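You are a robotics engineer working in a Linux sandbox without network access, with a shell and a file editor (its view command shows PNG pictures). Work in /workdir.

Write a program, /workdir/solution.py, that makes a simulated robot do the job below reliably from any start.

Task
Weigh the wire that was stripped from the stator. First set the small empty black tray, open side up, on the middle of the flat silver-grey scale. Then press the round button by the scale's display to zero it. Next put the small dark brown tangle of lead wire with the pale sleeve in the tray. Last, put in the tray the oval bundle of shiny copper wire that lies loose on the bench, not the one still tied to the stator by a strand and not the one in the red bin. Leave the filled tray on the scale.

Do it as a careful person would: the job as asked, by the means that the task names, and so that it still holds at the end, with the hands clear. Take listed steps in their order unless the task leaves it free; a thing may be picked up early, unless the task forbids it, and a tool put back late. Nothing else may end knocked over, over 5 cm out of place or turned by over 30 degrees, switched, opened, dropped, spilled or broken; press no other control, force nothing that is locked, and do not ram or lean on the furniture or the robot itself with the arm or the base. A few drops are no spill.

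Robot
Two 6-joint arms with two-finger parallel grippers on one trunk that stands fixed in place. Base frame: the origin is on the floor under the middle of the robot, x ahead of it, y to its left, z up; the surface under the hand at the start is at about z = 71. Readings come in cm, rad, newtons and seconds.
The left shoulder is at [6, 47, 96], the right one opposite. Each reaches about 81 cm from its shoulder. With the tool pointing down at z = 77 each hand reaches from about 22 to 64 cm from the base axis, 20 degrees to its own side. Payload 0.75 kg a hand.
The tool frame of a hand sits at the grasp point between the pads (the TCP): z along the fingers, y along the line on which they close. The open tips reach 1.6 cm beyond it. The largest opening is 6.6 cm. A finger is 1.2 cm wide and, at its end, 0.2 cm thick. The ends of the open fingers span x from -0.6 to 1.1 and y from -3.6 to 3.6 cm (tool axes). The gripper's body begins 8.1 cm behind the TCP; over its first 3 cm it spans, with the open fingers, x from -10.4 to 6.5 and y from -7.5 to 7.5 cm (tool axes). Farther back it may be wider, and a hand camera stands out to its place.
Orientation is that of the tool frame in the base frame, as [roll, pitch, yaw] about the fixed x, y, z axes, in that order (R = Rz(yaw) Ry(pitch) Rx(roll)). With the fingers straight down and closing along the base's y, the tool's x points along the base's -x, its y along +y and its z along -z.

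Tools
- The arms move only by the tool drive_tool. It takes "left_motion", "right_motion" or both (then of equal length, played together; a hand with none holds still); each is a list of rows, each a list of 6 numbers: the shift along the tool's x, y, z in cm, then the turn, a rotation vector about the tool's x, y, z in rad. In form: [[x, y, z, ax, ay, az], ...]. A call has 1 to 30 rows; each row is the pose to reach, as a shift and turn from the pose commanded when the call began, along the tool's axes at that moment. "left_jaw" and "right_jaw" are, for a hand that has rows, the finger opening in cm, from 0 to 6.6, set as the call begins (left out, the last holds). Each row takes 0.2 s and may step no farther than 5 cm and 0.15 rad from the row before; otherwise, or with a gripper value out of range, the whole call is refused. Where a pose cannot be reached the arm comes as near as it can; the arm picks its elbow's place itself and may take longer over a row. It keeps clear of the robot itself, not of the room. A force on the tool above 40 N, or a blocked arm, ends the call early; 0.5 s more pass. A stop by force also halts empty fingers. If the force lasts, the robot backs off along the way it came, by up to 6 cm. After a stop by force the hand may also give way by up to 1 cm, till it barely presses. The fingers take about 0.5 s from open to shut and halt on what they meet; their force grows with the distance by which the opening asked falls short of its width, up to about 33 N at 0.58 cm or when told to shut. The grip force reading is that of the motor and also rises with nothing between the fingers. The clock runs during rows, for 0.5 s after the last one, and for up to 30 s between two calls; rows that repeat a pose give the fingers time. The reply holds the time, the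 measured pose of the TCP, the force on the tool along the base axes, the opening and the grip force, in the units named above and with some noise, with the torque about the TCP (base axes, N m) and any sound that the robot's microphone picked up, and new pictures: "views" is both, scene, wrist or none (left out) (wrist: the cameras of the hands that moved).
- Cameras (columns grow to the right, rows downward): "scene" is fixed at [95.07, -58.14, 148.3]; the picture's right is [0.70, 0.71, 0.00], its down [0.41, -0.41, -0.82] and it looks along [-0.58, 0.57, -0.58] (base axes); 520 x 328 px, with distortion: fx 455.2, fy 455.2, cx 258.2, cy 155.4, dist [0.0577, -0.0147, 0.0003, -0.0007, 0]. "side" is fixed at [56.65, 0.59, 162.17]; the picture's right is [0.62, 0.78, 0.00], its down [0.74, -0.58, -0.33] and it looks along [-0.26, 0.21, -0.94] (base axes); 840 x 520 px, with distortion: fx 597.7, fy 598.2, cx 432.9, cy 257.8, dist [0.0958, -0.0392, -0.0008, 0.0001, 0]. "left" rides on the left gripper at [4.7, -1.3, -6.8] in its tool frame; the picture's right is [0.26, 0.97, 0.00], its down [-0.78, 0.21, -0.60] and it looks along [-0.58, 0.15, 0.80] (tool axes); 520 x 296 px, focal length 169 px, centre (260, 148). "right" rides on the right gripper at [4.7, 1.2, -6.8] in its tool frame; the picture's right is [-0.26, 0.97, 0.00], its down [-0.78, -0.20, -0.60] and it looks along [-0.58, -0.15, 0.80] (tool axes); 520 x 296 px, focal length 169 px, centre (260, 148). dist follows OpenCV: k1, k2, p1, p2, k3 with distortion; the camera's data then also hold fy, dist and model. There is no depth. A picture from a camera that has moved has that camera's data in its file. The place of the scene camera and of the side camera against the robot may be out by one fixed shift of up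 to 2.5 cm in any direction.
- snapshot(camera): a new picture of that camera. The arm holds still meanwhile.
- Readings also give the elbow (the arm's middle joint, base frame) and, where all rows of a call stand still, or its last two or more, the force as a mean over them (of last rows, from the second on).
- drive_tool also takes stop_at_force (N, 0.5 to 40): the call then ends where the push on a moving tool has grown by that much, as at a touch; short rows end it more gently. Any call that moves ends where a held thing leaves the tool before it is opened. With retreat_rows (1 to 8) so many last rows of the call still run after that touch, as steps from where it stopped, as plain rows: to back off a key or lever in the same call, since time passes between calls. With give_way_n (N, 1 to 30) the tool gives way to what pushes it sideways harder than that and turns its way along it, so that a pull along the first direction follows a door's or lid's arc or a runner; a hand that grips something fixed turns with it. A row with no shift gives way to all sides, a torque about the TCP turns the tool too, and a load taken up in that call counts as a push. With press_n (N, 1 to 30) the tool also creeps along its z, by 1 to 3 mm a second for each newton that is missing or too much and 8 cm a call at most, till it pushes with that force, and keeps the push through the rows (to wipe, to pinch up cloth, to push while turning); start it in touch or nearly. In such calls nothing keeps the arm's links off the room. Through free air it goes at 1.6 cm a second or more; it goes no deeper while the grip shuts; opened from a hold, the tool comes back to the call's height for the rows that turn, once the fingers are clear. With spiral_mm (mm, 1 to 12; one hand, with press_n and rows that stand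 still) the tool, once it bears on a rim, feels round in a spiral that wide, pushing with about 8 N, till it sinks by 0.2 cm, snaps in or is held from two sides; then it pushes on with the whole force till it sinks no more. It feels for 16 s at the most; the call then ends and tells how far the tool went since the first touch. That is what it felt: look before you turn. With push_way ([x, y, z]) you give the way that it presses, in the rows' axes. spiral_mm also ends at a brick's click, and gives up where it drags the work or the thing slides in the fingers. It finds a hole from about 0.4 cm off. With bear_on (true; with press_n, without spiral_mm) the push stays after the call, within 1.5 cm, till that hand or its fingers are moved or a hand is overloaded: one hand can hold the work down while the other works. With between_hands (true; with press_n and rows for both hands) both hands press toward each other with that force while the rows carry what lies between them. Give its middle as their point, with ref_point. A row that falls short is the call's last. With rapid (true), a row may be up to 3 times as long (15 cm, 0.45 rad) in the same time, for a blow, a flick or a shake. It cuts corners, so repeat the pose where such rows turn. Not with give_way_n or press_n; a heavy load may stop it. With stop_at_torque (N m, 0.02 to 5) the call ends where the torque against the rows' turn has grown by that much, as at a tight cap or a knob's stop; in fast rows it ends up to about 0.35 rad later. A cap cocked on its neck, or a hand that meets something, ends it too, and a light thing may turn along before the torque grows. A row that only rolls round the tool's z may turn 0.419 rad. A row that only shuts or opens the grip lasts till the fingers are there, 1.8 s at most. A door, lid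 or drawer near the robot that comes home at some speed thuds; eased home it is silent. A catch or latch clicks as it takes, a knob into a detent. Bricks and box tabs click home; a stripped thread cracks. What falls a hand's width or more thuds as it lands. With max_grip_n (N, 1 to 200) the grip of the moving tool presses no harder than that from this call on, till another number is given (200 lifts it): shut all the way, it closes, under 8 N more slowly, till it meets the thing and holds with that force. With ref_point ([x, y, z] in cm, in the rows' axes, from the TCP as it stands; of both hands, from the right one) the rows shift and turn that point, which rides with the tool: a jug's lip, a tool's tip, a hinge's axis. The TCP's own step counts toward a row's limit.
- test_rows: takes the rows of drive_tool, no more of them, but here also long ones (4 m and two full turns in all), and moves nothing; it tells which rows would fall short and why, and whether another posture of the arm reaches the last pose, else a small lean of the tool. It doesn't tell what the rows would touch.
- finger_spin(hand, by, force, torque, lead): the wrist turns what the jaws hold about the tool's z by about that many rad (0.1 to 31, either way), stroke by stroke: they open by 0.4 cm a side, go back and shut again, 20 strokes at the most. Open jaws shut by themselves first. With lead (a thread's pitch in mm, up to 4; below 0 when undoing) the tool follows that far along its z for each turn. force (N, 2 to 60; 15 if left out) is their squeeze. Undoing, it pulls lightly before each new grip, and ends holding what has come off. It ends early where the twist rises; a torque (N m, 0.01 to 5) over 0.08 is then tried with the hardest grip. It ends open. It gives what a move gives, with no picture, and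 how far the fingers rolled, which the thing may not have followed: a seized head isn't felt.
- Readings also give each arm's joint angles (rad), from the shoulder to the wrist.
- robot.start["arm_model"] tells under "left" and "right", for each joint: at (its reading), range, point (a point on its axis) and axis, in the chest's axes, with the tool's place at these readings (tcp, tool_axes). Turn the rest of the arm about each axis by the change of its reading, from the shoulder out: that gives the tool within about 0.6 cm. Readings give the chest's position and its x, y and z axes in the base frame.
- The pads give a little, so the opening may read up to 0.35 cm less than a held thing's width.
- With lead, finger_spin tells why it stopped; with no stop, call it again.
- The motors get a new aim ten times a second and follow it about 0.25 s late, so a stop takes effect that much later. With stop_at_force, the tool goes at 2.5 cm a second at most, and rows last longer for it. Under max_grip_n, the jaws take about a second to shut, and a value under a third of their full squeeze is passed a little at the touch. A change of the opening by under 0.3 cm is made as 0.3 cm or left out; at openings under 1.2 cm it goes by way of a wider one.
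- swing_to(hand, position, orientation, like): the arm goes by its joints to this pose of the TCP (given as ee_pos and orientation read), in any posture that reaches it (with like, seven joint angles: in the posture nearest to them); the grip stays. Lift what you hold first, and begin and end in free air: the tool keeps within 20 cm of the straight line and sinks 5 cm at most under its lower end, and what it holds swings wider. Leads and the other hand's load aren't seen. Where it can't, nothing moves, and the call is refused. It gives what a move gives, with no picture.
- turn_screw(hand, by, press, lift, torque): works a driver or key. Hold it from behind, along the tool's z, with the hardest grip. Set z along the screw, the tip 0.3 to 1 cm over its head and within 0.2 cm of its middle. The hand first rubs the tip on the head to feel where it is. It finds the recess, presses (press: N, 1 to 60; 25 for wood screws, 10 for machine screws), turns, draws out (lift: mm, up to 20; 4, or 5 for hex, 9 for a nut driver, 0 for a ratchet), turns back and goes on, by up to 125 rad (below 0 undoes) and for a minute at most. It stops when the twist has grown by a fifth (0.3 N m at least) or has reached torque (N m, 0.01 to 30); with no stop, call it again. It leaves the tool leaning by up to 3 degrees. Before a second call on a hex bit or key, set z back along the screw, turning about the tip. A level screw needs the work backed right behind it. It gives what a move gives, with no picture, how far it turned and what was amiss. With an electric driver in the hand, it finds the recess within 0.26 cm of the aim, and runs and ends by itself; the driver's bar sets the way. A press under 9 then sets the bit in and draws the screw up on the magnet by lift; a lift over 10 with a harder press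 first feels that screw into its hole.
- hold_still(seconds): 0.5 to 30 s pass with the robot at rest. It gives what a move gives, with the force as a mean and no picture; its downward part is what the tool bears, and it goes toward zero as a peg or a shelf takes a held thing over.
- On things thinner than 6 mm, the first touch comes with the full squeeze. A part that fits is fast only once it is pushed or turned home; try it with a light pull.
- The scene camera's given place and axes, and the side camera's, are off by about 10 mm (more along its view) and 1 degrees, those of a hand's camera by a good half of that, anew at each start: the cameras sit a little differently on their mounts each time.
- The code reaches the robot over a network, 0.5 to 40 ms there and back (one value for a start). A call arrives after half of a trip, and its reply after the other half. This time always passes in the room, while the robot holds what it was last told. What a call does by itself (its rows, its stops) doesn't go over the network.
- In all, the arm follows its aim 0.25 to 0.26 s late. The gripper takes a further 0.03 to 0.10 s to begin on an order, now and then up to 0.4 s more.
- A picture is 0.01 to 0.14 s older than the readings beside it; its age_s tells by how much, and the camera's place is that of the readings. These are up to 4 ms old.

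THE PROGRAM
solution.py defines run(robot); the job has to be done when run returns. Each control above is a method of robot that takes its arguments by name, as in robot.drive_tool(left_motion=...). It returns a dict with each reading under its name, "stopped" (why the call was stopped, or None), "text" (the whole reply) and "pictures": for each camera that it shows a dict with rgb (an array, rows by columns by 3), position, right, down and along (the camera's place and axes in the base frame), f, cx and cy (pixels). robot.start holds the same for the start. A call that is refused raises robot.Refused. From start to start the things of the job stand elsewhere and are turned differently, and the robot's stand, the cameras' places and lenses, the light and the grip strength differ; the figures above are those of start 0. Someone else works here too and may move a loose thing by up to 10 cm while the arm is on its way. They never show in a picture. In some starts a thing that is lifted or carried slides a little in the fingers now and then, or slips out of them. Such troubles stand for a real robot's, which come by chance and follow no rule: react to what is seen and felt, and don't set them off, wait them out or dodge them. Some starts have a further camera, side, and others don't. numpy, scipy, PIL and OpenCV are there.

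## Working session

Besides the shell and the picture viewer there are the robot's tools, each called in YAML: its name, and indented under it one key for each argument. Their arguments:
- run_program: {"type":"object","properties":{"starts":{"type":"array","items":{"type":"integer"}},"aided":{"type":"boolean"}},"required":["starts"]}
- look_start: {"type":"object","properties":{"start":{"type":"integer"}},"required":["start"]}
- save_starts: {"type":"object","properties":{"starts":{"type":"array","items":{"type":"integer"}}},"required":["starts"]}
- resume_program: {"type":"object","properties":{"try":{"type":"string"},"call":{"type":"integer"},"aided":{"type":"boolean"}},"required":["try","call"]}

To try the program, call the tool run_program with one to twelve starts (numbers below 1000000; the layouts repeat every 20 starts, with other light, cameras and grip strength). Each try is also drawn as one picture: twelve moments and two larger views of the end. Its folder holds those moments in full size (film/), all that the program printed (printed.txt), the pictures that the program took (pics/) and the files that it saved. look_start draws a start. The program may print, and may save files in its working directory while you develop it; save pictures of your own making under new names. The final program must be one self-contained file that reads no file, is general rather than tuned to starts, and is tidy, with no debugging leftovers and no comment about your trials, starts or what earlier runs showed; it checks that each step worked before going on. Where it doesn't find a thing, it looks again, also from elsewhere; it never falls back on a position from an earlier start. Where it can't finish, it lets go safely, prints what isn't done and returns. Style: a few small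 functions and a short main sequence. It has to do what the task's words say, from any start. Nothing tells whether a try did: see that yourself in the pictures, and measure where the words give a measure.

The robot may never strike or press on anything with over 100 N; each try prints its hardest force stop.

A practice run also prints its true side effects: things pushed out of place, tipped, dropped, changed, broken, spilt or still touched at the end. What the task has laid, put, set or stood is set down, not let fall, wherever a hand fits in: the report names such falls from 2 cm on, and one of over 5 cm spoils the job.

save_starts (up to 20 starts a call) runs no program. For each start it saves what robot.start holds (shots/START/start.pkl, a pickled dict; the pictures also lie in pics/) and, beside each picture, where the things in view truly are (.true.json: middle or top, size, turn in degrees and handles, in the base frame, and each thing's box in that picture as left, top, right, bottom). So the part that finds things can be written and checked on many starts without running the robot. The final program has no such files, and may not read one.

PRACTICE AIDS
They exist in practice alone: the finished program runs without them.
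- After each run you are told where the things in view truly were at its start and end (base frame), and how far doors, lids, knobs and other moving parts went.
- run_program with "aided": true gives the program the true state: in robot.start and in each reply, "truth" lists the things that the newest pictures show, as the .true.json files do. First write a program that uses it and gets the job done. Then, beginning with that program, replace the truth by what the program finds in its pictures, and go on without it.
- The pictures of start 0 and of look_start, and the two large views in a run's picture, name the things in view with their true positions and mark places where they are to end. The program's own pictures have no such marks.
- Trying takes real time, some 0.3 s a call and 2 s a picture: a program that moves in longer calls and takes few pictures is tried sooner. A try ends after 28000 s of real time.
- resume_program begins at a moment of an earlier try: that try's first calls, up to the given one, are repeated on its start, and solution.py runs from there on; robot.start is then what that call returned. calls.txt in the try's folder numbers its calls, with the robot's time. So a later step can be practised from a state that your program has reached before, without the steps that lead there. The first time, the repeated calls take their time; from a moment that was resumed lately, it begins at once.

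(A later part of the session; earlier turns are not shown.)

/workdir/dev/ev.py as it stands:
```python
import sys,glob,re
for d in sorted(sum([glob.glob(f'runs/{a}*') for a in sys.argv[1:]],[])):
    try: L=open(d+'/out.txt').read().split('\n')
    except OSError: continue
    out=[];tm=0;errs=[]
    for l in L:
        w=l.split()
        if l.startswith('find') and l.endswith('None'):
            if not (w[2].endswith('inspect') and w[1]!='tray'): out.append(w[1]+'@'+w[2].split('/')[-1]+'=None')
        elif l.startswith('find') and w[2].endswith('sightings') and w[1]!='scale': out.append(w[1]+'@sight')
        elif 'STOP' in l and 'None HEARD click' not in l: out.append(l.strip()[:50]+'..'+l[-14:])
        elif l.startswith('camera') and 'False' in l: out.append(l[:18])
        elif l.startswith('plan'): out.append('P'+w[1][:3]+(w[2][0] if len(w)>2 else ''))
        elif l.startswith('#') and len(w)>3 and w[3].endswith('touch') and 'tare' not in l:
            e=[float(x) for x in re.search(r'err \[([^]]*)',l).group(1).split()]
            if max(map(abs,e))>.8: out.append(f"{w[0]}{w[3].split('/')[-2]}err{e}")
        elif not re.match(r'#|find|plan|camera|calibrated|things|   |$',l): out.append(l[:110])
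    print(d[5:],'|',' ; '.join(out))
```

run_program:
  starts: [1000,1001,1002,1003,1004,1005,1006,1007,1008,1009,1010,1011]

```text
start 1000: the program ran to its end; ended at 167 s after 87 calls; force stops 0; side effects: none; picture: runs/015_start1000/film.png
truly, at the start (base frame, cm): small tray middle [32.6, -7.5, 72.5], turned -128.0 degrees; scrap scale pan top [42.8, 13.0, 72.8], turned -90.0 degrees; scrap scale tare button middle [32.4, 7.5, 72.9], slid to -0.0 (shut 0.0, open 0.2); lead wire tangle middle [41.7, 43.8, 72.2], turned -45.0 degrees; finished copper bundle middle [46.6, 33.1, 73.3], turned -91.0 degrees; terminal winding frame middle [31.6, 38.1, 79.2], turned -53.0 degrees; nearly stripped stator middle [28.3, 35.6, 79.1], turned -53.0 degrees; copper wire middle [30.7, 29.3, 77.1]; plain winding frame middle [25.0, 33.1, 79.1], turned -53.0 degrees; scrap scale middle [41.0, 13.0, 71.9], turned -90.0 degrees; broken plastic piece middle [59.4, 28.8, 72.8], turned -80.0 degrees; copper lead snip middle [17.1, -26.8, 71.2], turned 0.0 degrees; spring clip middle [56.3, -9.2, 72.6], turned -60.0 degrees; long bolt middle [26.6, -31.2, 71.4], turned 132.0 degrees; broken plastic piece middle [66.4, 31.1, 72.7], turned 110.0 degrees; copper wire ball middle [17.1, 23.7, 72.8], turned -62.0 degrees
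truly, at the end (base frame, cm): small tray middle [42.9, 13.1, 74.3], turned -179.0 degrees; scrap scale pan top [42.8, 13.0, 72.8], turned -90.0 degrees; scrap scale tare button middle [32.4, 7.5, 72.9], slid to -0.0 (shut 0.0, open 0.2); lead wire tangle middle [39.2, 15.9, 74.4], turned 179.0 degrees; finished copper bundle middle [44.6, 12.2, 75.5], turned 47.0 degrees; terminal winding frame middle [31.6, 38.1, 79.2], turned -53.0 degrees; nearly stripped stator middle [28.3, 35.6, 79.1], turned -53.0 degrees; plain winding frame middle [25.0, 33.1, 79.1], turned -53.0 degrees; copper wire middle [30.7, 29.3, 77.1]; long bolt middle [26.6, -31.2, 71.4], turned 132.0 degrees; copper lead snip middle [20.1, -34.9, 71.2], turned -70.0 degrees; pliers handle middle [51.8, -46.2, 72.1], turned to 0.0 degrees (shut 0.0, open 32.0); combination pliers middle [56.5, -47.2, 72.0], turned -138.0 degrees; copper bin middle [27.0, -70.5, 75.2], turned -90.0 degrees; copper lead snip middle [17.1, -26.8, 71.2], turned 0.0 degrees; copper wire ball middle [17.1, 23.7, 72.8], turned -62.0 degrees
truly, parts that move: scrap scale tare button slides from 0 (shut) to 2 (open) mm: -0 at the start, -0 to 2 on the way, -0 at the end; pliers handle turns from 0 (shut) to 32 (open) degrees: 0 at the start, 0 to 0 on the way, 0 at the end
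Trouble with 'set the tray on the scale': the grip missed the tray
Done.

start 1001: the program ran to its end; ended at 149 s after 74 calls; force stops 0; side effects: none; picture: runs/015_start1001/film.png
truly, at the start (base frame, cm): small tray middle [41.1, -13.6, 72.5], turned 169.0 degrees; scrap scale pan top [47.8, 8.0, 72.8], turned -90.0 degrees; scrap scale tare button middle [37.4, 2.5, 72.9], slid to -0.0 (shut 0.0, open 0.2); lead wire tangle middle [51.9, 50.2, 72.2], turned -46.0 degrees; finished copper bundle middle [51.0, 24.1, 73.3], turned -91.0 degrees; terminal winding frame middle [36.6, 33.1, 79.2], turned -53.0 degrees; nearly stripped stator middle [33.3, 30.6, 79.1], turned -53.0 degrees; plain winding frame middle [30.0, 28.1, 79.1], turned -53.0 degrees; copper wire middle [35.7, 24.3, 77.1]; copper wire ball middle [22.1, 18.7, 72.8], turned -62.0 degrees; scrap scale middle [46.0, 8.0, 71.9], turned -90.0 degrees; broken plastic piece middle [64.4, 23.8, 72.8], turned -80.0 degrees; copper lead snip middle [22.1, -31.8, 71.2], turned 0.0 degrees; broken plastic piece middle [67.6, 14.6, 72.8], turned 50.0 degrees; long bolt middle [31.6, -36.2, 71.4], turned 132.0 degrees; spring clip middle [61.3, -14.2, 72.6], turned -60.0 degrees
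truly, at the end (base frame, cm): small tray middle [47.9, 7.6, 74.3], turned -90.0 degrees; scrap scale pan top [47.8, 8.0, 72.8], turned -90.0 degrees; scrap scale tare button middle [37.4, 2.5, 72.9], slid to -0.0 (shut 0.0, open 0.2); lead wire tangle middle [50.6, 11.2, 74.4], turned -145.0 degrees; finished copper bundle middle [48.9, 5.5, 75.5], turned 46.0 degrees; terminal winding frame middle [36.6, 33.1, 79.2], turned -53.0 degrees; nearly stripped stator middle [33.3, 30.6, 79.1], turned -53.0 degrees; plain winding frame middle [30.0, 28.1, 79.1], turned -53.0 degrees; long bolt middle [31.6, -36.2, 71.4], turned 132.0 degrees; copper wire middle [35.7, 24.3, 77.1]; copper lead snip middle [25.1, -39.9, 71.2], turned -70.0 degrees; copper lead snip middle [22.1, -31.8, 71.2], turned 0.0 degrees; pliers handle middle [56.8, -51.2, 72.1], turned to 0.0 degrees (shut 0.0, open 32.0); copper wire ball middle [22.1, 18.7, 72.8], turned -62.0 degrees; copper bin middle [32.0, -75.5, 75.2], turned -90.0 degrees; combination pliers middle [61.5, -52.2, 72.0], turned -138.0 degrees
truly, parts that move: scrap scale tare button slides from 0 (shut) to 2 (open) mm: -0 at the start, -0 to 2 on the way, -0 at the end; pliers handle turns from 0 (shut) to 32 (open) degrees: 0 at the start, 0 to 0 on the way, 0 at the end
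Done.

start 1002: the program ran to its end; ended at 159 s after 83 calls; force stops 1, the hardest at 40 N; side effects: none; picture: runs/015_start1002/film.png
truly, at the start (base frame, cm): small tray middle [37.5, -20.6, 72.5], turned -167.0 degrees; scrap scale pan top [42.8, 3.0, 72.8], turned -90.0 degrees; scrap scale tare button middle [32.4, -2.5, 72.9], slid to -0.0 (shut 0.0, open 0.2); lead wire tangle middle [45.0, 41.4, 72.2], turned 34.0 degrees; finished copper bundle middle [42.6, 22.7, 73.3], turned 100.0 degrees; terminal winding frame middle [31.6, 28.1, 79.2], turned -53.0 degrees; nearly stripped stator middle [28.3, 25.6, 79.1], turned -53.0 degrees; copper wire middle [30.7, 19.3, 77.1]; plain winding frame middle [25.0, 23.1, 79.1], turned -53.0 degrees; scrap scale middle [41.0, 3.0, 71.9], turned -90.0 degrees; copper wire ball middle [17.1, 13.7, 72.8], turned -62.0 degrees; broken plastic piece middle [59.4, 18.8, 72.8], turned -80.0 degrees; broken plastic piece middle [62.6, 9.6, 72.8], turned 50.0 degrees; broken plastic piece middle [66.4, 21.1, 72.7], turned 110.0 degrees; spring clip middle [56.3, -19.2, 72.6], turned -60.0 degrees; broken plastic piece middle [67.2, 31.6, 72.6], turned -70.0 degrees
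truly, at the end (base frame, cm): small tray middle [42.9, 3.1, 74.3], turned 90.0 degrees; scrap scale pan top [42.8, 3.0, 72.8], turned -90.0 degrees; scrap scale tare button middle [32.4, -2.5, 72.9], slid to -0.0 (shut 0.0, open 0.2); lead wire tangle middle [45.3, 6.4, 74.4], turned -133.0 degrees; finished copper bundle middle [42.1, 1.6, 75.5], turned 120.0 degrees; terminal winding frame middle [31.6, 28.1, 79.2], turned -53.0 degrees; nearly stripped stator middle [28.3, 25.6, 79.1], turned -53.0 degrees; long bolt middle [26.6, -41.2, 71.4], turned 132.0 degrees; plain winding frame middle [25.0, 23.1, 79.1], turned -53.0 degrees; copper wire middle [30.7, 19.3, 77.1]; pliers handle middle [51.8, -56.2, 72.1], turned to 0.0 degrees (shut 0.0, open 32.0); combination pliers middle [56.5, -57.2, 72.0], turned -138.0 degrees
truly, parts that move: scrap scale tare button slides from 0 (shut) to 2 (open) mm: -0 at the start, -0 to 2 on the way, -0 at the end; pliers handle turns from 0 (shut) to 32 (open) degrees: 0 at the start, 0 to 0 on the way, 0 at the end
Trouble with 'zero the scale': stopped in row 6 (left hand): the force on the tool passed its limit at 40 N (the readings are from after the stop); the commanded pose is now the measured one
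Done.

start 1003: the program ran to its end; ended at 178 s after 109 calls; force stops 4, the hardest at 40 N; side effects: none; picture: runs/015_start1003/film.png
truly, at the start (base frame, cm): small tray middle [39.3, -20.4, 72.5], turned -83.0 degrees; scrap scale pan top [47.8, 8.0, 72.8], turned -90.0 degrees; scrap scale tare button middle [37.4, 2.5, 72.9], slid to -0.0 (shut 0.0, open 0.2); lead wire tangle middle [49.9, 38.0, 72.2], turned 148.0 degrees; finished copper bundle middle [48.1, 26.5, 73.3], turned -91.0 degrees; plain winding frame middle [30.0, 28.1, 79.1], turned -53.0 degrees; nearly stripped stator middle [33.3, 30.6, 79.1], turned -53.0 degrees; terminal winding frame middle [36.6, 33.1, 79.2], turned -53.0 degrees; copper wire middle [35.7, 24.3, 77.1]; spring clip middle [61.3, -14.2, 72.6], turned -60.0 degrees; scrap scale middle [46.0, 8.0, 71.9], turned -90.0 degrees; copper wire ball middle [22.1, 18.7, 72.8], turned -62.0 degrees; long bolt middle [31.6, -36.2, 71.4], turned 132.0 degrees; copper lead snip middle [22.1, -31.8, 71.2], turned 0.0 degrees; copper lead snip middle [25.1, -39.9, 71.2], turned -70.0 degrees; broken plastic piece middle [64.4, 23.8, 72.8], turned -80.0 degrees
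truly, at the end (base frame, cm): small tray middle [48.0, 7.6, 74.3], turned -2.0 degrees; scrap scale pan top [47.7, 8.8, 72.8], turned -92.0 degrees; scrap scale tare button middle [37.1, 3.7, 72.9], slid to -0.0 (shut 0.0, open 0.2); lead wire tangle middle [49.9, 38.0, 72.2], turned 148.0 degrees; finished copper bundle middle [48.1, 26.5, 73.3], turned -91.0 degrees; terminal winding frame middle [36.6, 33.1, 79.2], turned -53.0 degrees; nearly stripped stator middle [33.3, 30.6, 79.1], turned -53.0 degrees; plain winding frame middle [30.0, 28.1, 79.1], turned -53.0 degrees; long bolt middle [31.6, -36.2, 71.4], turned 132.0 degrees; copper lead snip middle [25.1, -39.9, 71.2], turned -70.0 degrees; copper wire middle [35.7, 24.3, 77.1]; copper lead snip middle [22.1, -31.8, 71.2], turned 0.0 degrees; pliers handle middle [56.8, -51.2, 72.1], turned to 0.0 degrees (shut 0.0, open 32.0); copper wire ball middle [22.1, 18.7, 72.8], turned -62.0 degrees; combination pliers middle [61.5, -52.2, 72.0], turned -138.0 degrees; copper bin middle [32.0, -75.5, 75.2], turned -90.0 degrees
truly, parts that move: scrap scale tare button slides from 0 (shut) to 2 (open) mm: -0 at the start, -0 to 2 on the way, -0 at the end; pliers handle turns from 0 (shut) to 32 (open) degrees: 0 at the start, 0 to 0 on the way, 0 at the end
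Trouble with 'zero the scale': stopped in row 6 (left hand): the force on the tool passed its limit at 40 N (the readings are from after the stop); the commanded pose is now the measured one
Trouble with 'zero the scale': stopped in row 6 (left hand): the force on the tool passed its limit at 40 N (the readings are from after the stop); the commanded pose is now the measured one
Trouble with 'zero the scale': stopped in row 6 (left hand): the force on the tool passed its limit at 40 N (the readings are from after the stop); the commanded pose is now the measured one
Trouble with 'zero the scale': stopped in row 4 (left hand): the force on the tool passed its limit at 40 N (the readings are from after the stop); the commanded pose is now the measured one
Trouble with 'zero the scale': the tray wasn't found
Not done: zero the scale; put the tangle in the tray; put the bundle in the tray; leave the filled tray on the scale

start 1004: the program ran to its end; ended at 184 s after 86 calls; force stops 0; side effects: none; picture: runs/015_start1004/film.png
truly, at the start (base frame, cm): small tray middle [44.5, -17.4, 72.5], turned -91.0 degrees; scrap scale pan top [47.8, 3.0, 72.8], turned -90.0 degrees; scrap scale tare button middle [37.4, -2.5, 72.9], slid to -0.0 (shut 0.0, open 0.2); lead wire tangle middle [46.9, 35.7, 72.2], turned 149.0 degrees; finished copper bundle middle [50.0, 21.5, 73.3], turned 92.0 degrees; terminal winding frame middle [36.6, 28.1, 79.2], turned -53.0 degrees; nearly stripped stator middle [33.3, 25.6, 79.1], turned -53.0 degrees; plain winding frame middle [30.0, 23.1, 79.1], turned -53.0 degrees; copper wire middle [35.7, 19.3, 77.1]; copper wire ball middle [22.1, 13.7, 72.8], turned -62.0 degrees; scrap scale middle [46.0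, 3.0, 71.9], turned -90.0 degrees; broken plastic piece middle [64.4, 18.8, 72.8], turned -80.0 degrees; copper lead snip middle [22.1, -36.8, 71.2], turned 0.0 degrees; broken plastic piece middle [67.6, 9.6, 72.8], turned 50.0 degrees; long bolt middle [31.6, -41.2, 71.4], turned 132.0 degrees; spring clip middle [61.3, -19.2, 72.6], turned -60.0 degrees
truly, at the end (base frame, cm): small tray middle [47.8, 2.9, 74.3], turned 90.0 degrees; scrap scale pan top [47.8, 3.0, 72.8], turned -90.0 degrees; scrap scale tare button middle [37.4, -2.5, 72.9], slid to -0.0 (shut 0.0, open 0.2); lead wire tangle middle [50.0, 7.1, 74.4], turned -88.0 degrees; finished copper bundle middle [47.7, 0.9, 75.5], turned -136.0 degrees; terminal winding frame middle [36.6, 28.1, 79.2], turned -53.0 degrees; nearly stripped stator middle [33.3, 25.6, 79.1], turned -53.0 degrees; long bolt middle [31.6, -41.2, 71.4], turned 132.0 degrees; plain winding frame middle [30.0, 23.1, 79.1], turned -53.0 degrees; copper lead snip middle [25.1, -44.9, 71.2], turned -70.0 degrees; copper lead snip middle [22.1, -36.8, 71.2], turned 0.0 degrees; copper wire middle [35.7, 19.3, 77.1]; pliers handle middle [56.8, -56.2, 72.1], turned to 0.0 degrees (shut 0.0, open 32.0); combination pliers middle [61.5, -57.2, 72.0], turned -138.0 degrees; copper wire ball middle [22.1, 13.7, 72.8], turned -62.0 degrees
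truly, parts that move: scrap scale tare button slides from 0 (shut) to 2 (open) mm: -0 at the start, -0 to 2 on the way, -0 at the end; pliers handle turns from 0 (shut) to 32 (open) degrees: 0 at the start, 0 to 0 on the way, 0 at the end
Trouble with 'set the tray on the scale': the grip missed the tray
Done.

start 1005: the program ran to its end; ended at 149 s after 74 calls; force stops 0; side effects: none; picture: runs/015_start1005/film.png
truly, at the start (base frame, cm): small tray middle [44.3, -21.0, 72.5], turned 19.0 degrees; scrap scale pan top [47.8, 8.0, 72.8], turned -90.0 degrees; scrap scale tare button middle [37.4, 2.5, 72.9], slid to -0.0 (shut 0.0, open 0.2); lead wire tangle middle [51.3, 37.7, 72.2], turned 74.0 degrees; finished copper bundle middle [49.2, 24.1, 73.3], turned 96.0 degrees; plain winding frame middle [30.0, 28.1, 79.1], turned -53.0 degrees; copper wire middle [35.7, 24.4, 77.1]; nearly stripped stator middle [33.3, 30.6, 79.1], turned -53.0 degrees; terminal winding frame middle [36.6, 33.1, 79.2], turned -53.0 degrees; copper wire ball middle [22.1, 18.7, 72.8], turned -62.0 degrees; spring clip middle [61.3, -14.2, 72.6], turned -60.0 degrees; scrap scale middle [46.0, 8.0, 71.9], turned -90.0 degrees; long bolt middle [31.6, -36.2, 71.4], turned 132.0 degrees; copper lead snip middle [25.1, -39.9, 71.2], turned -70.0 degrees; plywood board middle [67.6, 7.3, 71.6], turned -89.0 degrees
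truly, at the end (base frame, cm): small tray middle [47.8, 8.6, 74.3], turned 0.0 degrees; scrap scale pan top [47.8, 8.0, 72.8], turned -90.0 degrees; scrap scale tare button middle [37.4, 2.5, 72.9], slid to -0.0 (shut 0.0, open 0.2); lead wire tangle middle [44.1, 11.2, 74.4], turned -47.0 degrees; finished copper bundle middle [50.9, 9.2, 75.5], turned -133.0 degrees; terminal winding frame middle [36.6, 33.1, 79.2], turned -53.0 degrees; nearly stripped stator middle [33.3, 30.6, 79.1], turned -53.0 degrees; plain winding frame middle [30.0, 28.1, 79.1], turned -53.0 degrees; copper wire middle [35.7, 24.4, 77.1]; long bolt middle [31.6, -36.2, 71.4], turned 132.0 degrees; copper lead snip middle [25.1, -39.9, 71.2], turned -70.0 degrees; pliers handle middle [56.9, -51.2, 72.1], turned to 0.0 degrees (shut 0.0, open 32.0); copper wire ball middle [22.1, 18.7, 72.8], turned -62.0 degrees; copper bin middle [32.0, -75.5, 75.2], turned -90.0 degrees; combination pliers middle [61.5, -52.2, 72.0], turned -138.0 degrees; finished copper bundle middle [30.0, -76.0, 73.7], turned -105.0 degrees
truly, parts that move: scrap scale tare button slides from 0 (shut) to 2 (open) mm: -0 at the start, -0 to 2 on the way, -0 at the end; pliers handle turns from 0 (shut) to 32 (open) degrees: 0 at the start, 0 to 0 on the way, 0 at the end
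Done.

start 1006: the program ran to its end; ended at 151 s after 75 calls; force stops 0; side effects: none; picture: runs/015_start1006/film.png
truly, at the start (base frame, cm): small tray middle [37.6, -10.2, 72.5], turned 109.0 degrees; scrap scale pan top [42.8, 13.0, 72.8], turned -90.0 degrees; scrap scale tare button middle [32.4, 7.5, 72.9], slid to -0.0 (shut 0.0, open 0.2); lead wire tangle middle [45.1, 43.3, 72.2], turned 35.0 degrees; finished copper bundle middle [44.3, 28.6, 73.3], turned 119.0 degrees; terminal winding frame middle [31.6, 38.1, 79.2], turned -53.0 degrees; copper wire middle [30.7, 29.4, 77.1]; nearly stripped stator middle [28.3, 35.6, 79.1], turned -53.0 degrees; plain winding frame middle [25.0, 33.1, 79.1], turned -53.0 degrees; scrap scale middle [41.0, 13.0, 71.9], turned -90.0 degrees; copper wire ball middle [17.1, 23.7, 72.8], turned -62.0 degrees; broken plastic piece middle [59.4, 28.8, 72.8], turned -80.0 degrees; broken plastic piece middle [62.6, 19.6, 72.8], turned 50.0 degrees; broken plastic piece middle [66.4, 31.1, 72.7], turned 110.0 degrees; spring clip middle [56.3, -9.2, 72.6], turned -60.0 degrees; long bolt middle [26.6, -31.2, 71.4], turned 132.0 degrees
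truly, at the end (base frame, cm): small tray middle [43.4, 13.7, 74.3], turned 91.0 degrees; scrap scale pan top [42.8, 13.0, 72.8], turned -90.0 degrees; scrap scale tare button middle [32.4, 7.5, 72.9], slid to -0.0 (shut 0.0, open 0.2); lead wire tangle middle [41.1, 10.6, 74.4], turned 46.0 degrees; finished copper bundle middle [43.6, 15.5, 75.5], turned 137.0 degrees; terminal winding frame middle [31.6, 38.1, 79.2], turned -53.0 degrees; nearly stripped stator middle [28.3, 35.6, 79.1], turned -53.0 degrees; plain winding frame middle [25.0, 33.1, 79.1], turned -53.0 degrees; copper wire middle [30.7, 29.4, 77.1]; long bolt middle [26.6, -31.2, 71.4], turned 132.0 degrees; copper lead snip middle [20.1, -34.9, 71.2], turned -70.0 degrees; pliers handle middle [51.9, -46.2, 72.1], turned to 0.0 degrees (shut 0.0, open 32.0); combination pliers middle [56.5, -47.2, 72.0], turned -138.0 degrees; copper bin middle [27.0, -70.5, 75.2], turned -90.0 degrees; finished copper bundle middle [25.0, -71.0, 73.7], turned -105.0 degrees; copper wire ball middle [17.1, 23.7, 72.8], turned -62.0 degrees
truly, parts that move: scrap scale tare button slides from 0 (shut) to 2 (open) mm: -0 at the start, -0 to 2 on the way, -0 at the end; pliers handle turns from 0 (shut) to 32 (open) degrees: 0 at the start, 0 to 0 on the way, 0 at the end
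Done.

start 1007: the program ran to its end; ended at 156 s after 76 calls; force stops 0; side effects: none; picture: runs/015_start1007/film.png
truly, at the start (base frame, cm): small tray middle [31.1, -17.2, 72.5], turned 82.0 degrees; scrap scale pan top [42.8, 3.0, 72.8], turned -90.0 degrees; scrap scale tare button middle [32.4, -2.5, 72.9], slid to -0.0 (shut 0.0, open 0.2); lead wire tangle middle [45.6, 33.5, 72.2], turned 126.0 degrees; finished copper bundle middle [46.0, 20.0, 73.3], turned 0.0 degrees; copper wire middle [30.7, 19.3, 77.1]; terminal winding frame middle [31.6, 28.1, 79.2], turned -53.0 degrees; nearly stripped stator middle [28.3, 25.6, 79.1], turned -53.0 degrees; plain winding frame middle [25.0, 23.1, 79.1], turned -53.0 degrees; scrap scale middle [41.0, 3.0, 71.9], turned -90.0 degrees; spring clip middle [56.3, -19.2, 72.6], turned -60.0 degrees; broken plastic piece middle [59.4, 18.8, 72.8], turned -80.0 degrees; copper wire ball middle [17.1, 13.7, 72.8], turned -62.0 degrees; broken plastic piece middle [62.6, 9.6, 72.8], turned 50.0 degrees; broken plastic piece middle [66.4, 21.1, 72.7], turned 110.0 degrees; long bolt middle [26.6, -41.2, 71.4], turned 132.0 degrees
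truly, at the end (base frame, cm): small tray middle [42.9, 3.0, 74.3], turned 90.0 degrees; scrap scale pan top [42.8, 3.0, 72.8], turned -90.0 degrees; scrap scale tare button middle [32.4, -2.5, 72.9], slid to -0.0 (shut 0.0, open 0.2); lead wire tangle middle [46.2, 5.9, 74.4], turned 43.0 degrees; finished copper bundle middle [41.7, 0.6, 75.5], turned 136.0 degrees; terminal winding frame middle [31.6, 28.1, 79.2], turned -53.0 degrees; nearly stripped stator middle [28.3, 25.6, 79.1], turned -53.0 degrees; plain winding frame middle [25.0, 23.1, 79.1], turned -53.0 degrees; long bolt middle [26.6, -41.2, 71.4], turned 132.0 degrees; copper wire middle [30.7, 19.3, 77.1]; pliers handle middle [51.8, -56.2, 72.1], turned to 0.0 degrees (shut 0.0, open 32.0); combination pliers middle [56.5, -57.2, 72.0], turned -138.0 degrees
truly, parts that move: scrap scale tare button slides from 0 (shut) to 2 (open) mm: -0 at the start, -0 to 1.6 on the way, -0 at the end; pliers handle turns from 0 (shut) to 32 (open) degrees: 0 at the start, 0 to 0 on the way, 0 at the end
Done.

start 1008: the program ran to its end; ended at 590 s after 262 calls; force stops 1, the hardest at 40 N; side effects: none; picture: runs/015_start1008/film.png
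truly, at the start (base frame, cm): small tray middle [37.3, -14.2, 72.5], turned -120.0 degrees; scrap scale pan top [42.8, 8.0, 72.8], turned -90.0 degrees; scrap scale tare button middle [32.4, 2.5, 72.9], slid to -0.0 (shut 0.0, open 0.2); lead wire tangle middle [41.0, 44.3, 72.2], turned 77.0 degrees; finished copper bundle middle [42.7, 27.4, 73.3], turned -76.0 degrees; terminal winding frame middle [31.6, 33.1, 79.2], turned -53.0 degrees; nearly stripped stator middle [28.3, 30.6, 79.1], turned -53.0 degrees; plain winding frame middle [25.0, 28.1, 79.1], turned -53.0 degrees; copper wire middle [30.7, 24.3, 77.1]; scrap scale middle [41.0, 8.0, 71.9], turned -90.0 degrees; copper wire ball middle [17.1, 18.7, 72.8], turned -62.0 degrees; spring clip middle [56.3, -14.2, 72.6], turned -60.0 degrees; broken plastic piece middle [59.4, 23.8, 72.8], turned -80.0 degrees; copper lead snip middle [17.1, -31.8, 71.2], turned 0.0 degrees; long bolt middle [26.6, -36.2, 71.4], turned 132.0 degrees; broken plastic piece middle [66.4, 26.1, 72.7], turned 110.0 degrees
truly, at the end (base frame, cm): small tray middle [42.5, 7.8, 74.3], turned -90.0 degrees; scrap scale pan top [42.8, 8.0, 72.8], turned -90.0 degrees; scrap scale tare button middle [32.4, 2.5, 72.9], slid to -0.0 (shut 0.0, open 0.2); lead wire tangle middle [40.2, 4.5, 74.4], turned 45.0 degrees; finished copper bundle middle [42.7, 27.4, 73.3], turned -76.0 degrees; terminal winding frame middle [31.6, 33.1, 79.2], turned -53.0 degrees; nearly stripped stator middle [28.3, 30.6, 79.1], turned -53.0 degrees; plain winding frame middle [25.0, 28.1, 79.1], turned -53.0 degrees; copper wire middle [30.7, 24.3, 77.1]; long bolt middle [26.6, -36.2, 71.4], turned 132.0 degrees; copper lead snip middle [20.1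, -39.9, 71.2], turned -70.0 degrees; pliers handle middle [51.8, -51.2, 72.1], turned to 0.0 degrees (shut 0.0, open 32.0); combination pliers middle [56.5, -52.2, 72.0], turned -138.0 degrees; copper wire ball middle [17.1, 18.7, 72.8], turned -62.0 degrees; copper bin middle [27.0, -75.5, 75.2], turned -90.0 degrees; finished copper bundle middle [25.0, -76.0, 73.7], turned -105.0 degrees
truly, parts that move: scrap scale tare button slides from 0 (shut) to 2 (open) mm: -0 at the start, -0 to 2 on the way, -0 at the end; pliers handle turns from 0 (shut) to 32 (open) degrees: 0 at the start, 0 to 0 on the way, 0 at the end
Trouble with 'put the tangle in the tray': stopped in row 1 (left hand): the force on the tool passed its limit at 40 N (the readings are from after the stop); the commanded pose is now the measured one
Trouble with 'put the bundle in the tray': the bundle wasn't found
Trouble with 'put the bundle in the tray': the bundle wasn't found
Trouble with 'put the bundle in the tray': the bundle wasn't found
Trouble with 'put the bundle in the tray': the bundle wasn't found
Trouble with 'put the bundle in the tray': the bundle wasn't found
Not done: put the bundle in the tray; leave the filled tray on the scale

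start 1009: the program ran to its end; ended at 195 s after 99 calls; force stops 0; side effects: none; picture: runs/015_start1009/film.png
truly, at the start (base frame, cm): small tray middle [35.8, -14.5, 72.5], turned 156.0 degrees; scrap scale pan top [47.8, 8.0, 72.8], turned -90.0 degrees; scrap scale tare button middle [37.4, 2.5, 72.9], slid to -0.0 (shut 0.0, open 0.2); lead wire tangle middle [43.2, 45.2, 72.2], turned -42.0 degrees; finished copper bundle middle [51.0, 25.0, 73.3], turned 0.0 degrees; plain winding frame middle [30.0, 28.1, 79.1], turned -53.0 degrees; nearly stripped stator middle [33.3, 30.6, 79.1], turned -53.0 degrees; terminal winding frame middle [36.6, 33.1, 79.2], turned -53.0 degrees; copper wire middle [35.7, 24.3, 77.1]; scrap scale middle [46.0, 8.0, 71.9], turned -90.0 degrees; copper wire ball middle [22.1, 18.7, 72.8], turned -62.0 degrees; spring clip middle [61.3, -14.2, 72.6], turned -60.0 degrees; copper lead snip middle [22.1, -31.8, 71.2], turned 0.0 degrees; long bolt middle [31.6, -36.2, 71.4], turned 132.0 degrees; broken plastic piece middle [64.4, 23.8, 72.8], turned -80.0 degrees; broken plastic piece middle [67.6, 14.6, 72.8], turned 50.0 degrees
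truly, at the end (base frame, cm): small tray middle [48.6, 8.0, 74.3], turned 90.0 degrees; scrap scale pan top [47.8, 8.0, 72.8], turned -90.0 degrees; scrap scale tare button middle [37.4, 2.5, 72.9], slid to -0.0 (shut 0.0, open 0.2); lead wire tangle middle [45.9, 4.5, 74.4], turned 41.0 degrees; finished copper bundle middle [47.6, 10.7, 75.5], turned -45.0 degrees; terminal winding frame middle [36.6, 33.1, 79.2], turned -53.0 degrees; nearly stripped stator middle [33.3, 30.6, 79.1], turned -53.0 degrees; plain winding frame middle [30.0, 28.1, 79.1], turned -53.0 degrees; long bolt middle [31.6, -36.2, 71.4], turned 132.0 degrees; copper wire middle [35.7, 24.3, 77.1]; copper lead snip middle [25.1, -39.9, 71.2], turned -70.0 degrees; copper lead snip middle [22.1, -31.8, 71.2], turned 0.0 degrees; pliers handle middle [56.8, -51.2, 72.1], turned to 0.0 degrees (shut 0.0, open 32.0); copper wire ball middle [22.1, 18.7, 72.8], turned -62.0 degrees; combination pliers middle [61.5, -52.2, 72.0], turned -138.0 degrees; copper bin middle [32.0, -75.5, 75.2], turned -90.0 degrees
truly, parts that move: scrap scale tare button slides from 0 (shut) to 2 (open) mm: -0 at the start, -0 to 2 on the way, -0 at the end; pliers handle turns from 0 (shut) to 32 (open) degrees: 0 at the start, 0 to 0 on the way, 0 at the end
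Trouble with 'set the tray on the scale': stopped in row 5 (right hand): the held thing left the tool; the commanded pose is now the measured one
Trouble with 'set the tray on the scale': stopped in row 13 (right hand): the held thing left the tool; the commanded pose is now the measured one
Done.

start 1010: the program ran to its end; ended at 148 s after 79 calls; force stops 0; side effects: none; picture: runs/015_start1010/film.png
truly, at the start (base frame, cm): small tray middle [38.0, -23.5, 72.5], turned -120.0 degrees; scrap scale pan top [42.8, -2.0, 72.8], turned -90.0 degrees; scrap scale tare button middle [32.4, -7.5, 72.9], slid to -0.0 (shut 0.0, open 0.2); lead wire tangle middle [43.7, 35.8, 72.2], turned -141.0 degrees; finished copper bundle middle [44.6, 17.1, 73.3], turned -88.0 degrees; terminal winding frame middle [31.6, 23.1, 79.2], turned -53.0 degrees; nearly stripped stator middle [28.3, 20.6, 79.1], turned -53.0 degrees; copper wire middle [30.7, 14.3, 77.1]; plain winding frame middle [25.0, 18.1, 79.1], turned -53.0 degrees; scrap scale middle [41.0, -2.0, 71.9], turned -90.0 degrees; broken plastic piece middle [59.4, 13.8, 72.8], turned -80.0 degrees; spring clip middle [56.3, -24.2, 72.6], turned -60.0 degrees; copper wire ball middle [17.1, 8.7, 72.8], turned -62.0 degrees; broken plastic piece middle [62.6, 4.6, 72.8], turned 50.0 degrees; broken plastic piece middle [66.4, 16.1, 72.7], turned 110.0 degrees; broken plastic piece middle [67.2, 26.6, 72.6], turned -70.0 degrees
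truly, at the end (base frame, cm): small tray middle [42.6, -2.1, 74.3], turned -92.0 degrees; scrap scale pan top [42.8, -2.0, 72.8], turned -90.0 degrees; scrap scale tare button middle [32.4, -7.5, 72.9], slid to -0.0 (shut 0.0, open 0.2); lead wire tangle middle [46.1, 0.8, 74.4], turned -84.0 degrees; finished copper bundle middle [41.7, -4.3, 75.5], turned 0.0 degrees; long bolt middle [26.6, -46.2, 71.4], turned 132.0 degrees; terminal winding frame middle [31.6, 23.1, 79.2], turned -53.0 degrees; nearly stripped stator middle [28.3, 20.6, 79.1], turned -53.0 degrees; copper lead snip middle [20.1, -49.9, 71.2], turned -70.0 degrees; plain winding frame middle [25.0, 18.1, 79.1], turned -53.0 degrees; pliers handle middle [51.8, -61.2, 72.1], turned to 0.0 degrees (shut 0.0, open 32.0); copper wire middle [30.7, 14.3, 77.1]; combination pliers middle [56.5, -62.2, 72.0], turned -138.0 degrees; spring clip middle [56.3, -24.2, 72.6], turned -60.0 degrees
truly, parts that move: scrap scale tare button slides from 0 (shut) to 2 (open) mm: -0 at the start, -0 to 2 on the way, -0 at the end; pliers handle turns from 0 (shut) to 32 (open) degrees: 0 at the start, 0 to 0 on the way, 0 at the end
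Done.

start 1011: the program ran to its end; ended at 182 s after 90 calls; force stops 1, the hardest at 40 N; side effects: none; picture: runs/015_start1011/film.png
truly, at the start (base frame, cm): small tray middle [41.5, -12.7, 72.5], turned -79.0 degrees; scrap scale pan top [42.8, 8.0, 72.8], turned -90.0 degrees; scrap scale tare button middle [32.4, 2.5, 72.9], slid to -0.0 (shut 0.0, open 0.2); lead wire tangle middle [46.1, 43.7, 72.2], turned -147.0 degrees; finished copper bundle middle [44.7, 26.2, 73.3], turned -64.0 degrees; terminal winding frame middle [31.6, 33.1, 79.2], turned -53.0 degrees; nearly stripped stator middle [28.3, 30.6, 79.1], turned -53.0 degrees; copper wire middle [30.7, 24.4, 77.1]; plain winding frame middle [25.0, 28.1, 79.1], turned -53.0 degrees; broken plastic piece middle [59.4, 23.8, 72.8], turned -80.0 degrees; broken plastic piece middle [66.4, 26.1, 72.7], turned 110.0 degrees; broken plastic piece middle [67.2, 36.6, 72.6], turned -70.0 degrees; broken plastic piece middle [62.6, 14.6, 72.8], turned 50.0 degrees; scrap scale middle [41.0, 8.0, 71.9], turned -90.0 degrees; broken plastic piece middle [68.9, 20.0, 72.9], turned -10.0 degrees; connector housing middle [69.5, 46.0, 73.5], turned -86.0 degrees
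truly, at the end (base frame, cm): small tray middle [43.1, 8.6, 74.3], turned 89.0 degrees; scrap scale pan top [42.8, 8.0, 72.8], turned -90.0 degrees; scrap scale tare button middle [32.4, 2.5, 72.9], slid to -0.0 (shut 0.0, open 0.2); lead wire tangle middle [46.1, 12.0, 74.4], turned 45.0 degrees; finished copper bundle middle [42.2, 6.3, 75.5], turned 9.0 degrees; terminal winding frame middle [31.6, 33.1, 79.2], turned -53.0 degrees; nearly stripped stator middle [28.3, 30.6, 79.1], turned -53.0 degrees; plain winding frame middle [25.0, 28.1, 79.1], turned -53.0 degrees; copper wire middle [30.7, 24.4, 77.1]; long bolt middle [26.6, -36.2, 71.4], turned 132.0 degrees; pliers handle middle [51.9, -51.2, 72.1], turned to 0.0 degrees (shut 0.0, open 32.0); combination pliers middle [56.5, -52.2, 72.0], turned -138.0 degrees; copper bin middle [27.0, -75.5, 75.2], turned -90.0 degrees; copper wire ball middle [17.1, 18.7, 72.8], turned -62.0 degrees; finished copper bundle middle [25.0, -76.0, 73.7], turned -105.0 degrees
truly, parts that move: scrap scale tare button slides from 0 (shut) to 2 (open) mm: -0 at the start, -0 to 2 on the way, -0 at the end; pliers handle turns from 0 (shut) to 32 (open) degrees: 0 at the start, 0 to 0 on the way, 0 at the end
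Trouble with 'set the tray on the scale': stopped in row 3 (right hand): the held thing left the tool; the commanded pose is now the measured one
Done.
```

```bash
cd /workdir; python dev/ev.py 015 | cut -c1-420; echo; grep -n "" runs/015_start1003/out.txt | sed -n '28,75p' | cut -c1-200
```

```text
015_start1000 | Ptral ; Trouble with 'set the tray on the scale': the grip missed the tray ; Ptral ; Ptral ; Ptanl ; Pbunl ; Done.
015_start1001 | Ptrar ; Ptanl ; Pbunl ; Done.
015_start1002 | Ptrar ; #39 STOP stopped in row 6 (left hand): the force o..ne HEARD click ; Trouble with 'zero the scale': stopped in row 6 (left hand): the force on the tool passed its limit at 40 N (t ; Ptanl ; Pbunl ; #78set_downerr[0.02, -0.31, 0.84] ; Done.
015_start1003 | Ptrar ; #37 STOP stopped in row 6 (left hand): the force o..ne HEARD click ; Trouble with 'zero the scale': stopped in row 6 (left hand): the force on the tool passed its limit at 40 N (t ; #45 STOP stopped in row 6 (left hand): the force o..ne HEARD click ; Trouble with 'zero the scale': stopped in row 6 (left hand): the force on the tool passed its limit at 40 N (t ; #52 STOP stopped in row 6 (left 
015_start1004 | Ptrar ; Trouble with 'set the tray on the scale': the grip missed the tray ; Ptrar ; Ptrar ; Ptanl ; Pbunl ; Done.
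015_start1005 | Ptrar ; #30set_downerr[0.17, 0.29, 0.94] ; Ptanl ; #54set_downerr[0.27, -0.26, 0.87] ; Pbunl ; #69set_downerr[0.36, -0.29, 0.81] ; Done.
015_start1006 | Ptral ; Ptanl ; Pbunl ; Done.
015_start1007 | Ptrar ; Ptanl ; Pbunl ; Done.
015_start1008 | Ptrar ; Ptanl ; #47 STOP stopped in row 1 (left hand): the force o..one HEARD None ; Trouble with 'put the tangle in the tray': stopped in row 1 (left hand): the force on the tool passed its limi ; Ptanl ; Pbunl ; bundle@approach=None ; bundle@sight ; Pbunl ; bundle@approach=None ; bundle@sightings=None ; bundle@sight ; Pbunl ; bundle@approach=None ; bundle@sight ; Pbunl ; bundle@approach=None ; bundl
015_start1009 | Ptrar ; #25 STOP stopped in row 5 (right hand): the held t..one HEARD None ; Trouble with 'set the tray on the scale': stopped in row 5 (right hand): the held thing left the tool; the com ; Ptrar ; #36 STOP stopped in row 13 (right hand): the held ..one HEARD None ; Trouble with 'set the tray on the scale': stopped in row 13 (right hand): the held thing left the tool; the co ; Ptrar ; Ptrar ; Ptanl ; 
015_start1010 | Ptrar ; Ptanl ; #56set_downerr[0.23, -0.18, 0.83] ; Pbunl ; Done.
015_start1011 | Ptrar ; #23takeerr[1.0, 0.77, 2.04] ; #26 STOP stopped in row 3 (right hand): the held t..one HEARD None ; Trouble with 'set the tray on the scale': stopped in row 3 (right hand): the held thing left the tool; the com ; Ptrar ; Ptrar ; #39 STOP stopped in row 24 (right hand): the force..one HEARD None ; #43set_downerr[0.28, 0.33, 1.15] ; Ptanl ; Pbunl ; Done.

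28:#23 t44 r persist/put/carry/take/touch 9 to [ 40.06 -14.61  73.64] err [0.09 0.18 0.02] deg [0.2 0.1 0.3] F [-7.1 -8.4  8.2] gap 3.61
29:#24 grip 0.0 -> 0.33 33.0
30:#25 t47 r persist/put/carry/move 4 to [ 40.06 -14.61  77.64] err [-0.03 -0.19 -0.4 ] deg [ 0.1  0.2 -0.3] F [  5.7   6.3 -10.4] gap 0.33
31:#26 t52 r persist/put/carry/set_down/travel 19 to [41.15  6.72 77.64] err [-0.12  0.08 -0.12] deg [-0.4  0.2  0.1] F [-16.8 -21.    2.5] gap 0.33
32:#27 t53 r persist/put/carry/set_down/touch 4 to [41.15  6.72 75.34] err [-0.1  -0.09 -0.14] deg [-0.4  0.1  0.6] F [-18.5 -22.3   6.5] gap 0.33
33:#28 grip 2.0 -> 2.02 0.1
34:#29 t58 r persist/put/carry/let_go/move 6 to [41.09  6.66 82.19] err [ 0.18  0.   -0.34] deg [-0.4 -0.1  0.4] F [-0.4 -1.4 -7.7] gap 2.02
35:#30 t63 r persist/put/inspect/look_at/look_from/park/travel 21 to [ 33.03 -45.33 102.16] err [-0.46 -0.28 -0.17] deg [ 2.2 -0.7 -0.1] F [-0.6  1.2 -9. ] gap 2.02
36:#31 t66 l persist/put/inspect/look_at/look_from/travel 14 to [41.46  6.68 95.8 ] err [ 0.28  0.06 -0.38] deg [ 0.5 -0.1 -0.1] F [-17.5  19.6  -4.6] gap 6.6
37:find scale persist/put/inspect [ 46.66   6.62  72.8  359.37]
38:find tray persist/put/inspect [48.78  5.59 72.8  -1.15]
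39:find tangle persist/put/inspect None
40:find bundle persist/put/inspect None
41:#33 t69 l persist/tare/view_display/look_from/travel 6 to [38.55  1.06 82.57] err [ 0.02  0.18 -0.09] deg [ 0.8 -0.  -0.1] F [-12.7  17.8   3.3] gap 6.6
42:calibrated left [ 0.35 -1.85  0.85] [ 1.29 -3.34 -8.02]
43:#35 grip 0.0 -> 0.0 22.7
44:#36 t72 l persist/tare/move 5 to [38.55  1.06 76.57] err [0.12 0.   0.06] deg [-0.1 -0.2  0. ] F [ 3.4 -2.1  5.3] gap 0.0
45:   #37 STOP stopped in row 6 (left hand): the force on the tool passed its limit at 40 N (the readings are from after the stop); the commanded pose is now the measured one HEARD click
46:Trouble with 'zero the scale': stopped in row 6 (left hand): the force on the tool passed its limit at 40 N (the readings are from after the stop); the commanded pose is now the measured one
47:#38 t76 l persist/tare/view_display/look_from/travel 3 to [38.55  1.06 82.57] err [-0.09  0.28 -0.86] deg [0.7 0.1 0.1] F [ 3.3 -5.7 -8.9] gap 0.0
48:#39 grip 6.6 -> 6.6 0.0
49:calibrated left [ 0.53 -2.35  0.89] [ 1.35 -2.95 -6.82]
50:#41 grip 0.0 -> 0.0 25.4
51:#42 t81 l persist/tare/move 5 to [38.55  1.06 76.57] err [-0.04 -0.09  0.7 ] deg [-0.1  0.1  0.1] F [ 1.4 -3.7  5.8] gap 0.0
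52:#43 t82 l persist/tare/move 1 to [38.55  1.06 76.57] err [ 0.04 -0.06 -0.29] deg [-0.2 -0.1  0. ] F [ 2.7 -6.5  3.1] gap 0.0
53:#44 t83 l persist/tare/move 1 to [38.55  1.06 76.57] err [ 0.06 -0.01  0.02] deg [ 0.   0.2 -0.3] F [  8.  -11.3  -5.3] gap 0.0
54:   #45 STOP stopped in row 6 (left hand): the force on the tool passed its limit at 40 N (the readings are from after the stop); the commanded pose is now the measured one HEARD click
55:Trouble with 'zero the scale': stopped in row 6 (left hand): the force on the tool passed its limit at 40 N (the readings are from after the stop); the commanded pose is now the measured one
56:#46 t86 l persist/tare/view_display/look_from/travel 3 to [38.55  1.06 82.57] err [-0.03  0.15 -0.76] deg [ 0.6  0.2 -0.2] F [ 1.2 -0.1 -8.1] gap 0.0
57:#47 grip 6.6 -> 6.6 0.1
58:calibrated left [ 0.56 -2.33  0.93] [ 1.48 -2.95 -6.89]
59:#49 grip 0.0 -> 0.0 25.8
60:#50 t92 l persist/tare/move 5 to [38.55  1.06 76.57] err [ 0.11 -0.12  0.75] deg [-0.4 -0.5 -0.1] F [ 2.2 -2.3  4.5] gap 0.0
61:#51 t93 l persist/tare/move 1 to [38.55  1.06 76.57] err [-0.08 -0.04 -0.05] deg [ 0.1  0.2 -0.1] F [-12.3  15.7   4.5] gap 0.0
62:   #52 STOP stopped in row 6 (left hand): the force on the tool passed its limit at 40 N (the readings are from after the stop); the commanded pose is now the measured one HEARD click
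63:Trouble with 'zero the scale': stopped in row 6 (left hand): the force on the tool passed its limit at 40 N (the readings are from after the stop); the commanded pose is now the measured one
64:#53 t96 l persist/tare/view_display/look_from/travel 3 to [38.55  1.06 82.57] err [ 0.01  0.25 -0.61] deg [ 0.5  0.2 -0.1] F [ 10.8 -15.7  -6.3] gap 0.0
65:#54 grip 6.6 -> 6.6 0.1
66:calibrated left [ 1.04 -2.84  0.99] [ 1.73 -1.72 -5.38]
67:#56 grip 0.0 -> 0.0 22.2
68:#57 t102 l persist/tare/move 5 to [38.55  1.06 76.57] err [ 0.2  -0.04  0.59] deg [-0.3 -0.1  0.6] F [ 3.2 -2.1  5.4] gap 0.0
69:#58 t103 l persist/tare/move 1 to [38.55  1.06 76.57] err [ 0.04 -0.02 -0.05] deg [-0.1 -0.2 -0.1] F [ 2.8 -2.7  5.3] gap 0.0
70:   #59 STOP stopped in row 4 (left hand): the force on the tool passed its limit at 40 N (the readings are from after the stop); the commanded pose is now the measured one HEARD click
71:Trouble with 'zero the scale': stopped in row 4 (left hand): the force on the tool passed its limit at 40 N (the readings are from after the stop); the commanded pose is now the measured one
72:#60 t106 l persist/tare/view_display/look_from/travel 3 to [38.55  1.06 82.57] err [-0.13  0.32 -0.9 ] deg [0.7 0.4 0.3] F [-1.1 -0.6 -9.3] gap 0.0
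73:#61 grip 6.6 -> 6.56 0.1
74:calibrated left [ 1.76 -3.02  1.07] [ 2.72  0.61 -4.69]
75:#63 grip 0.0 -> 0.0 25.5
```

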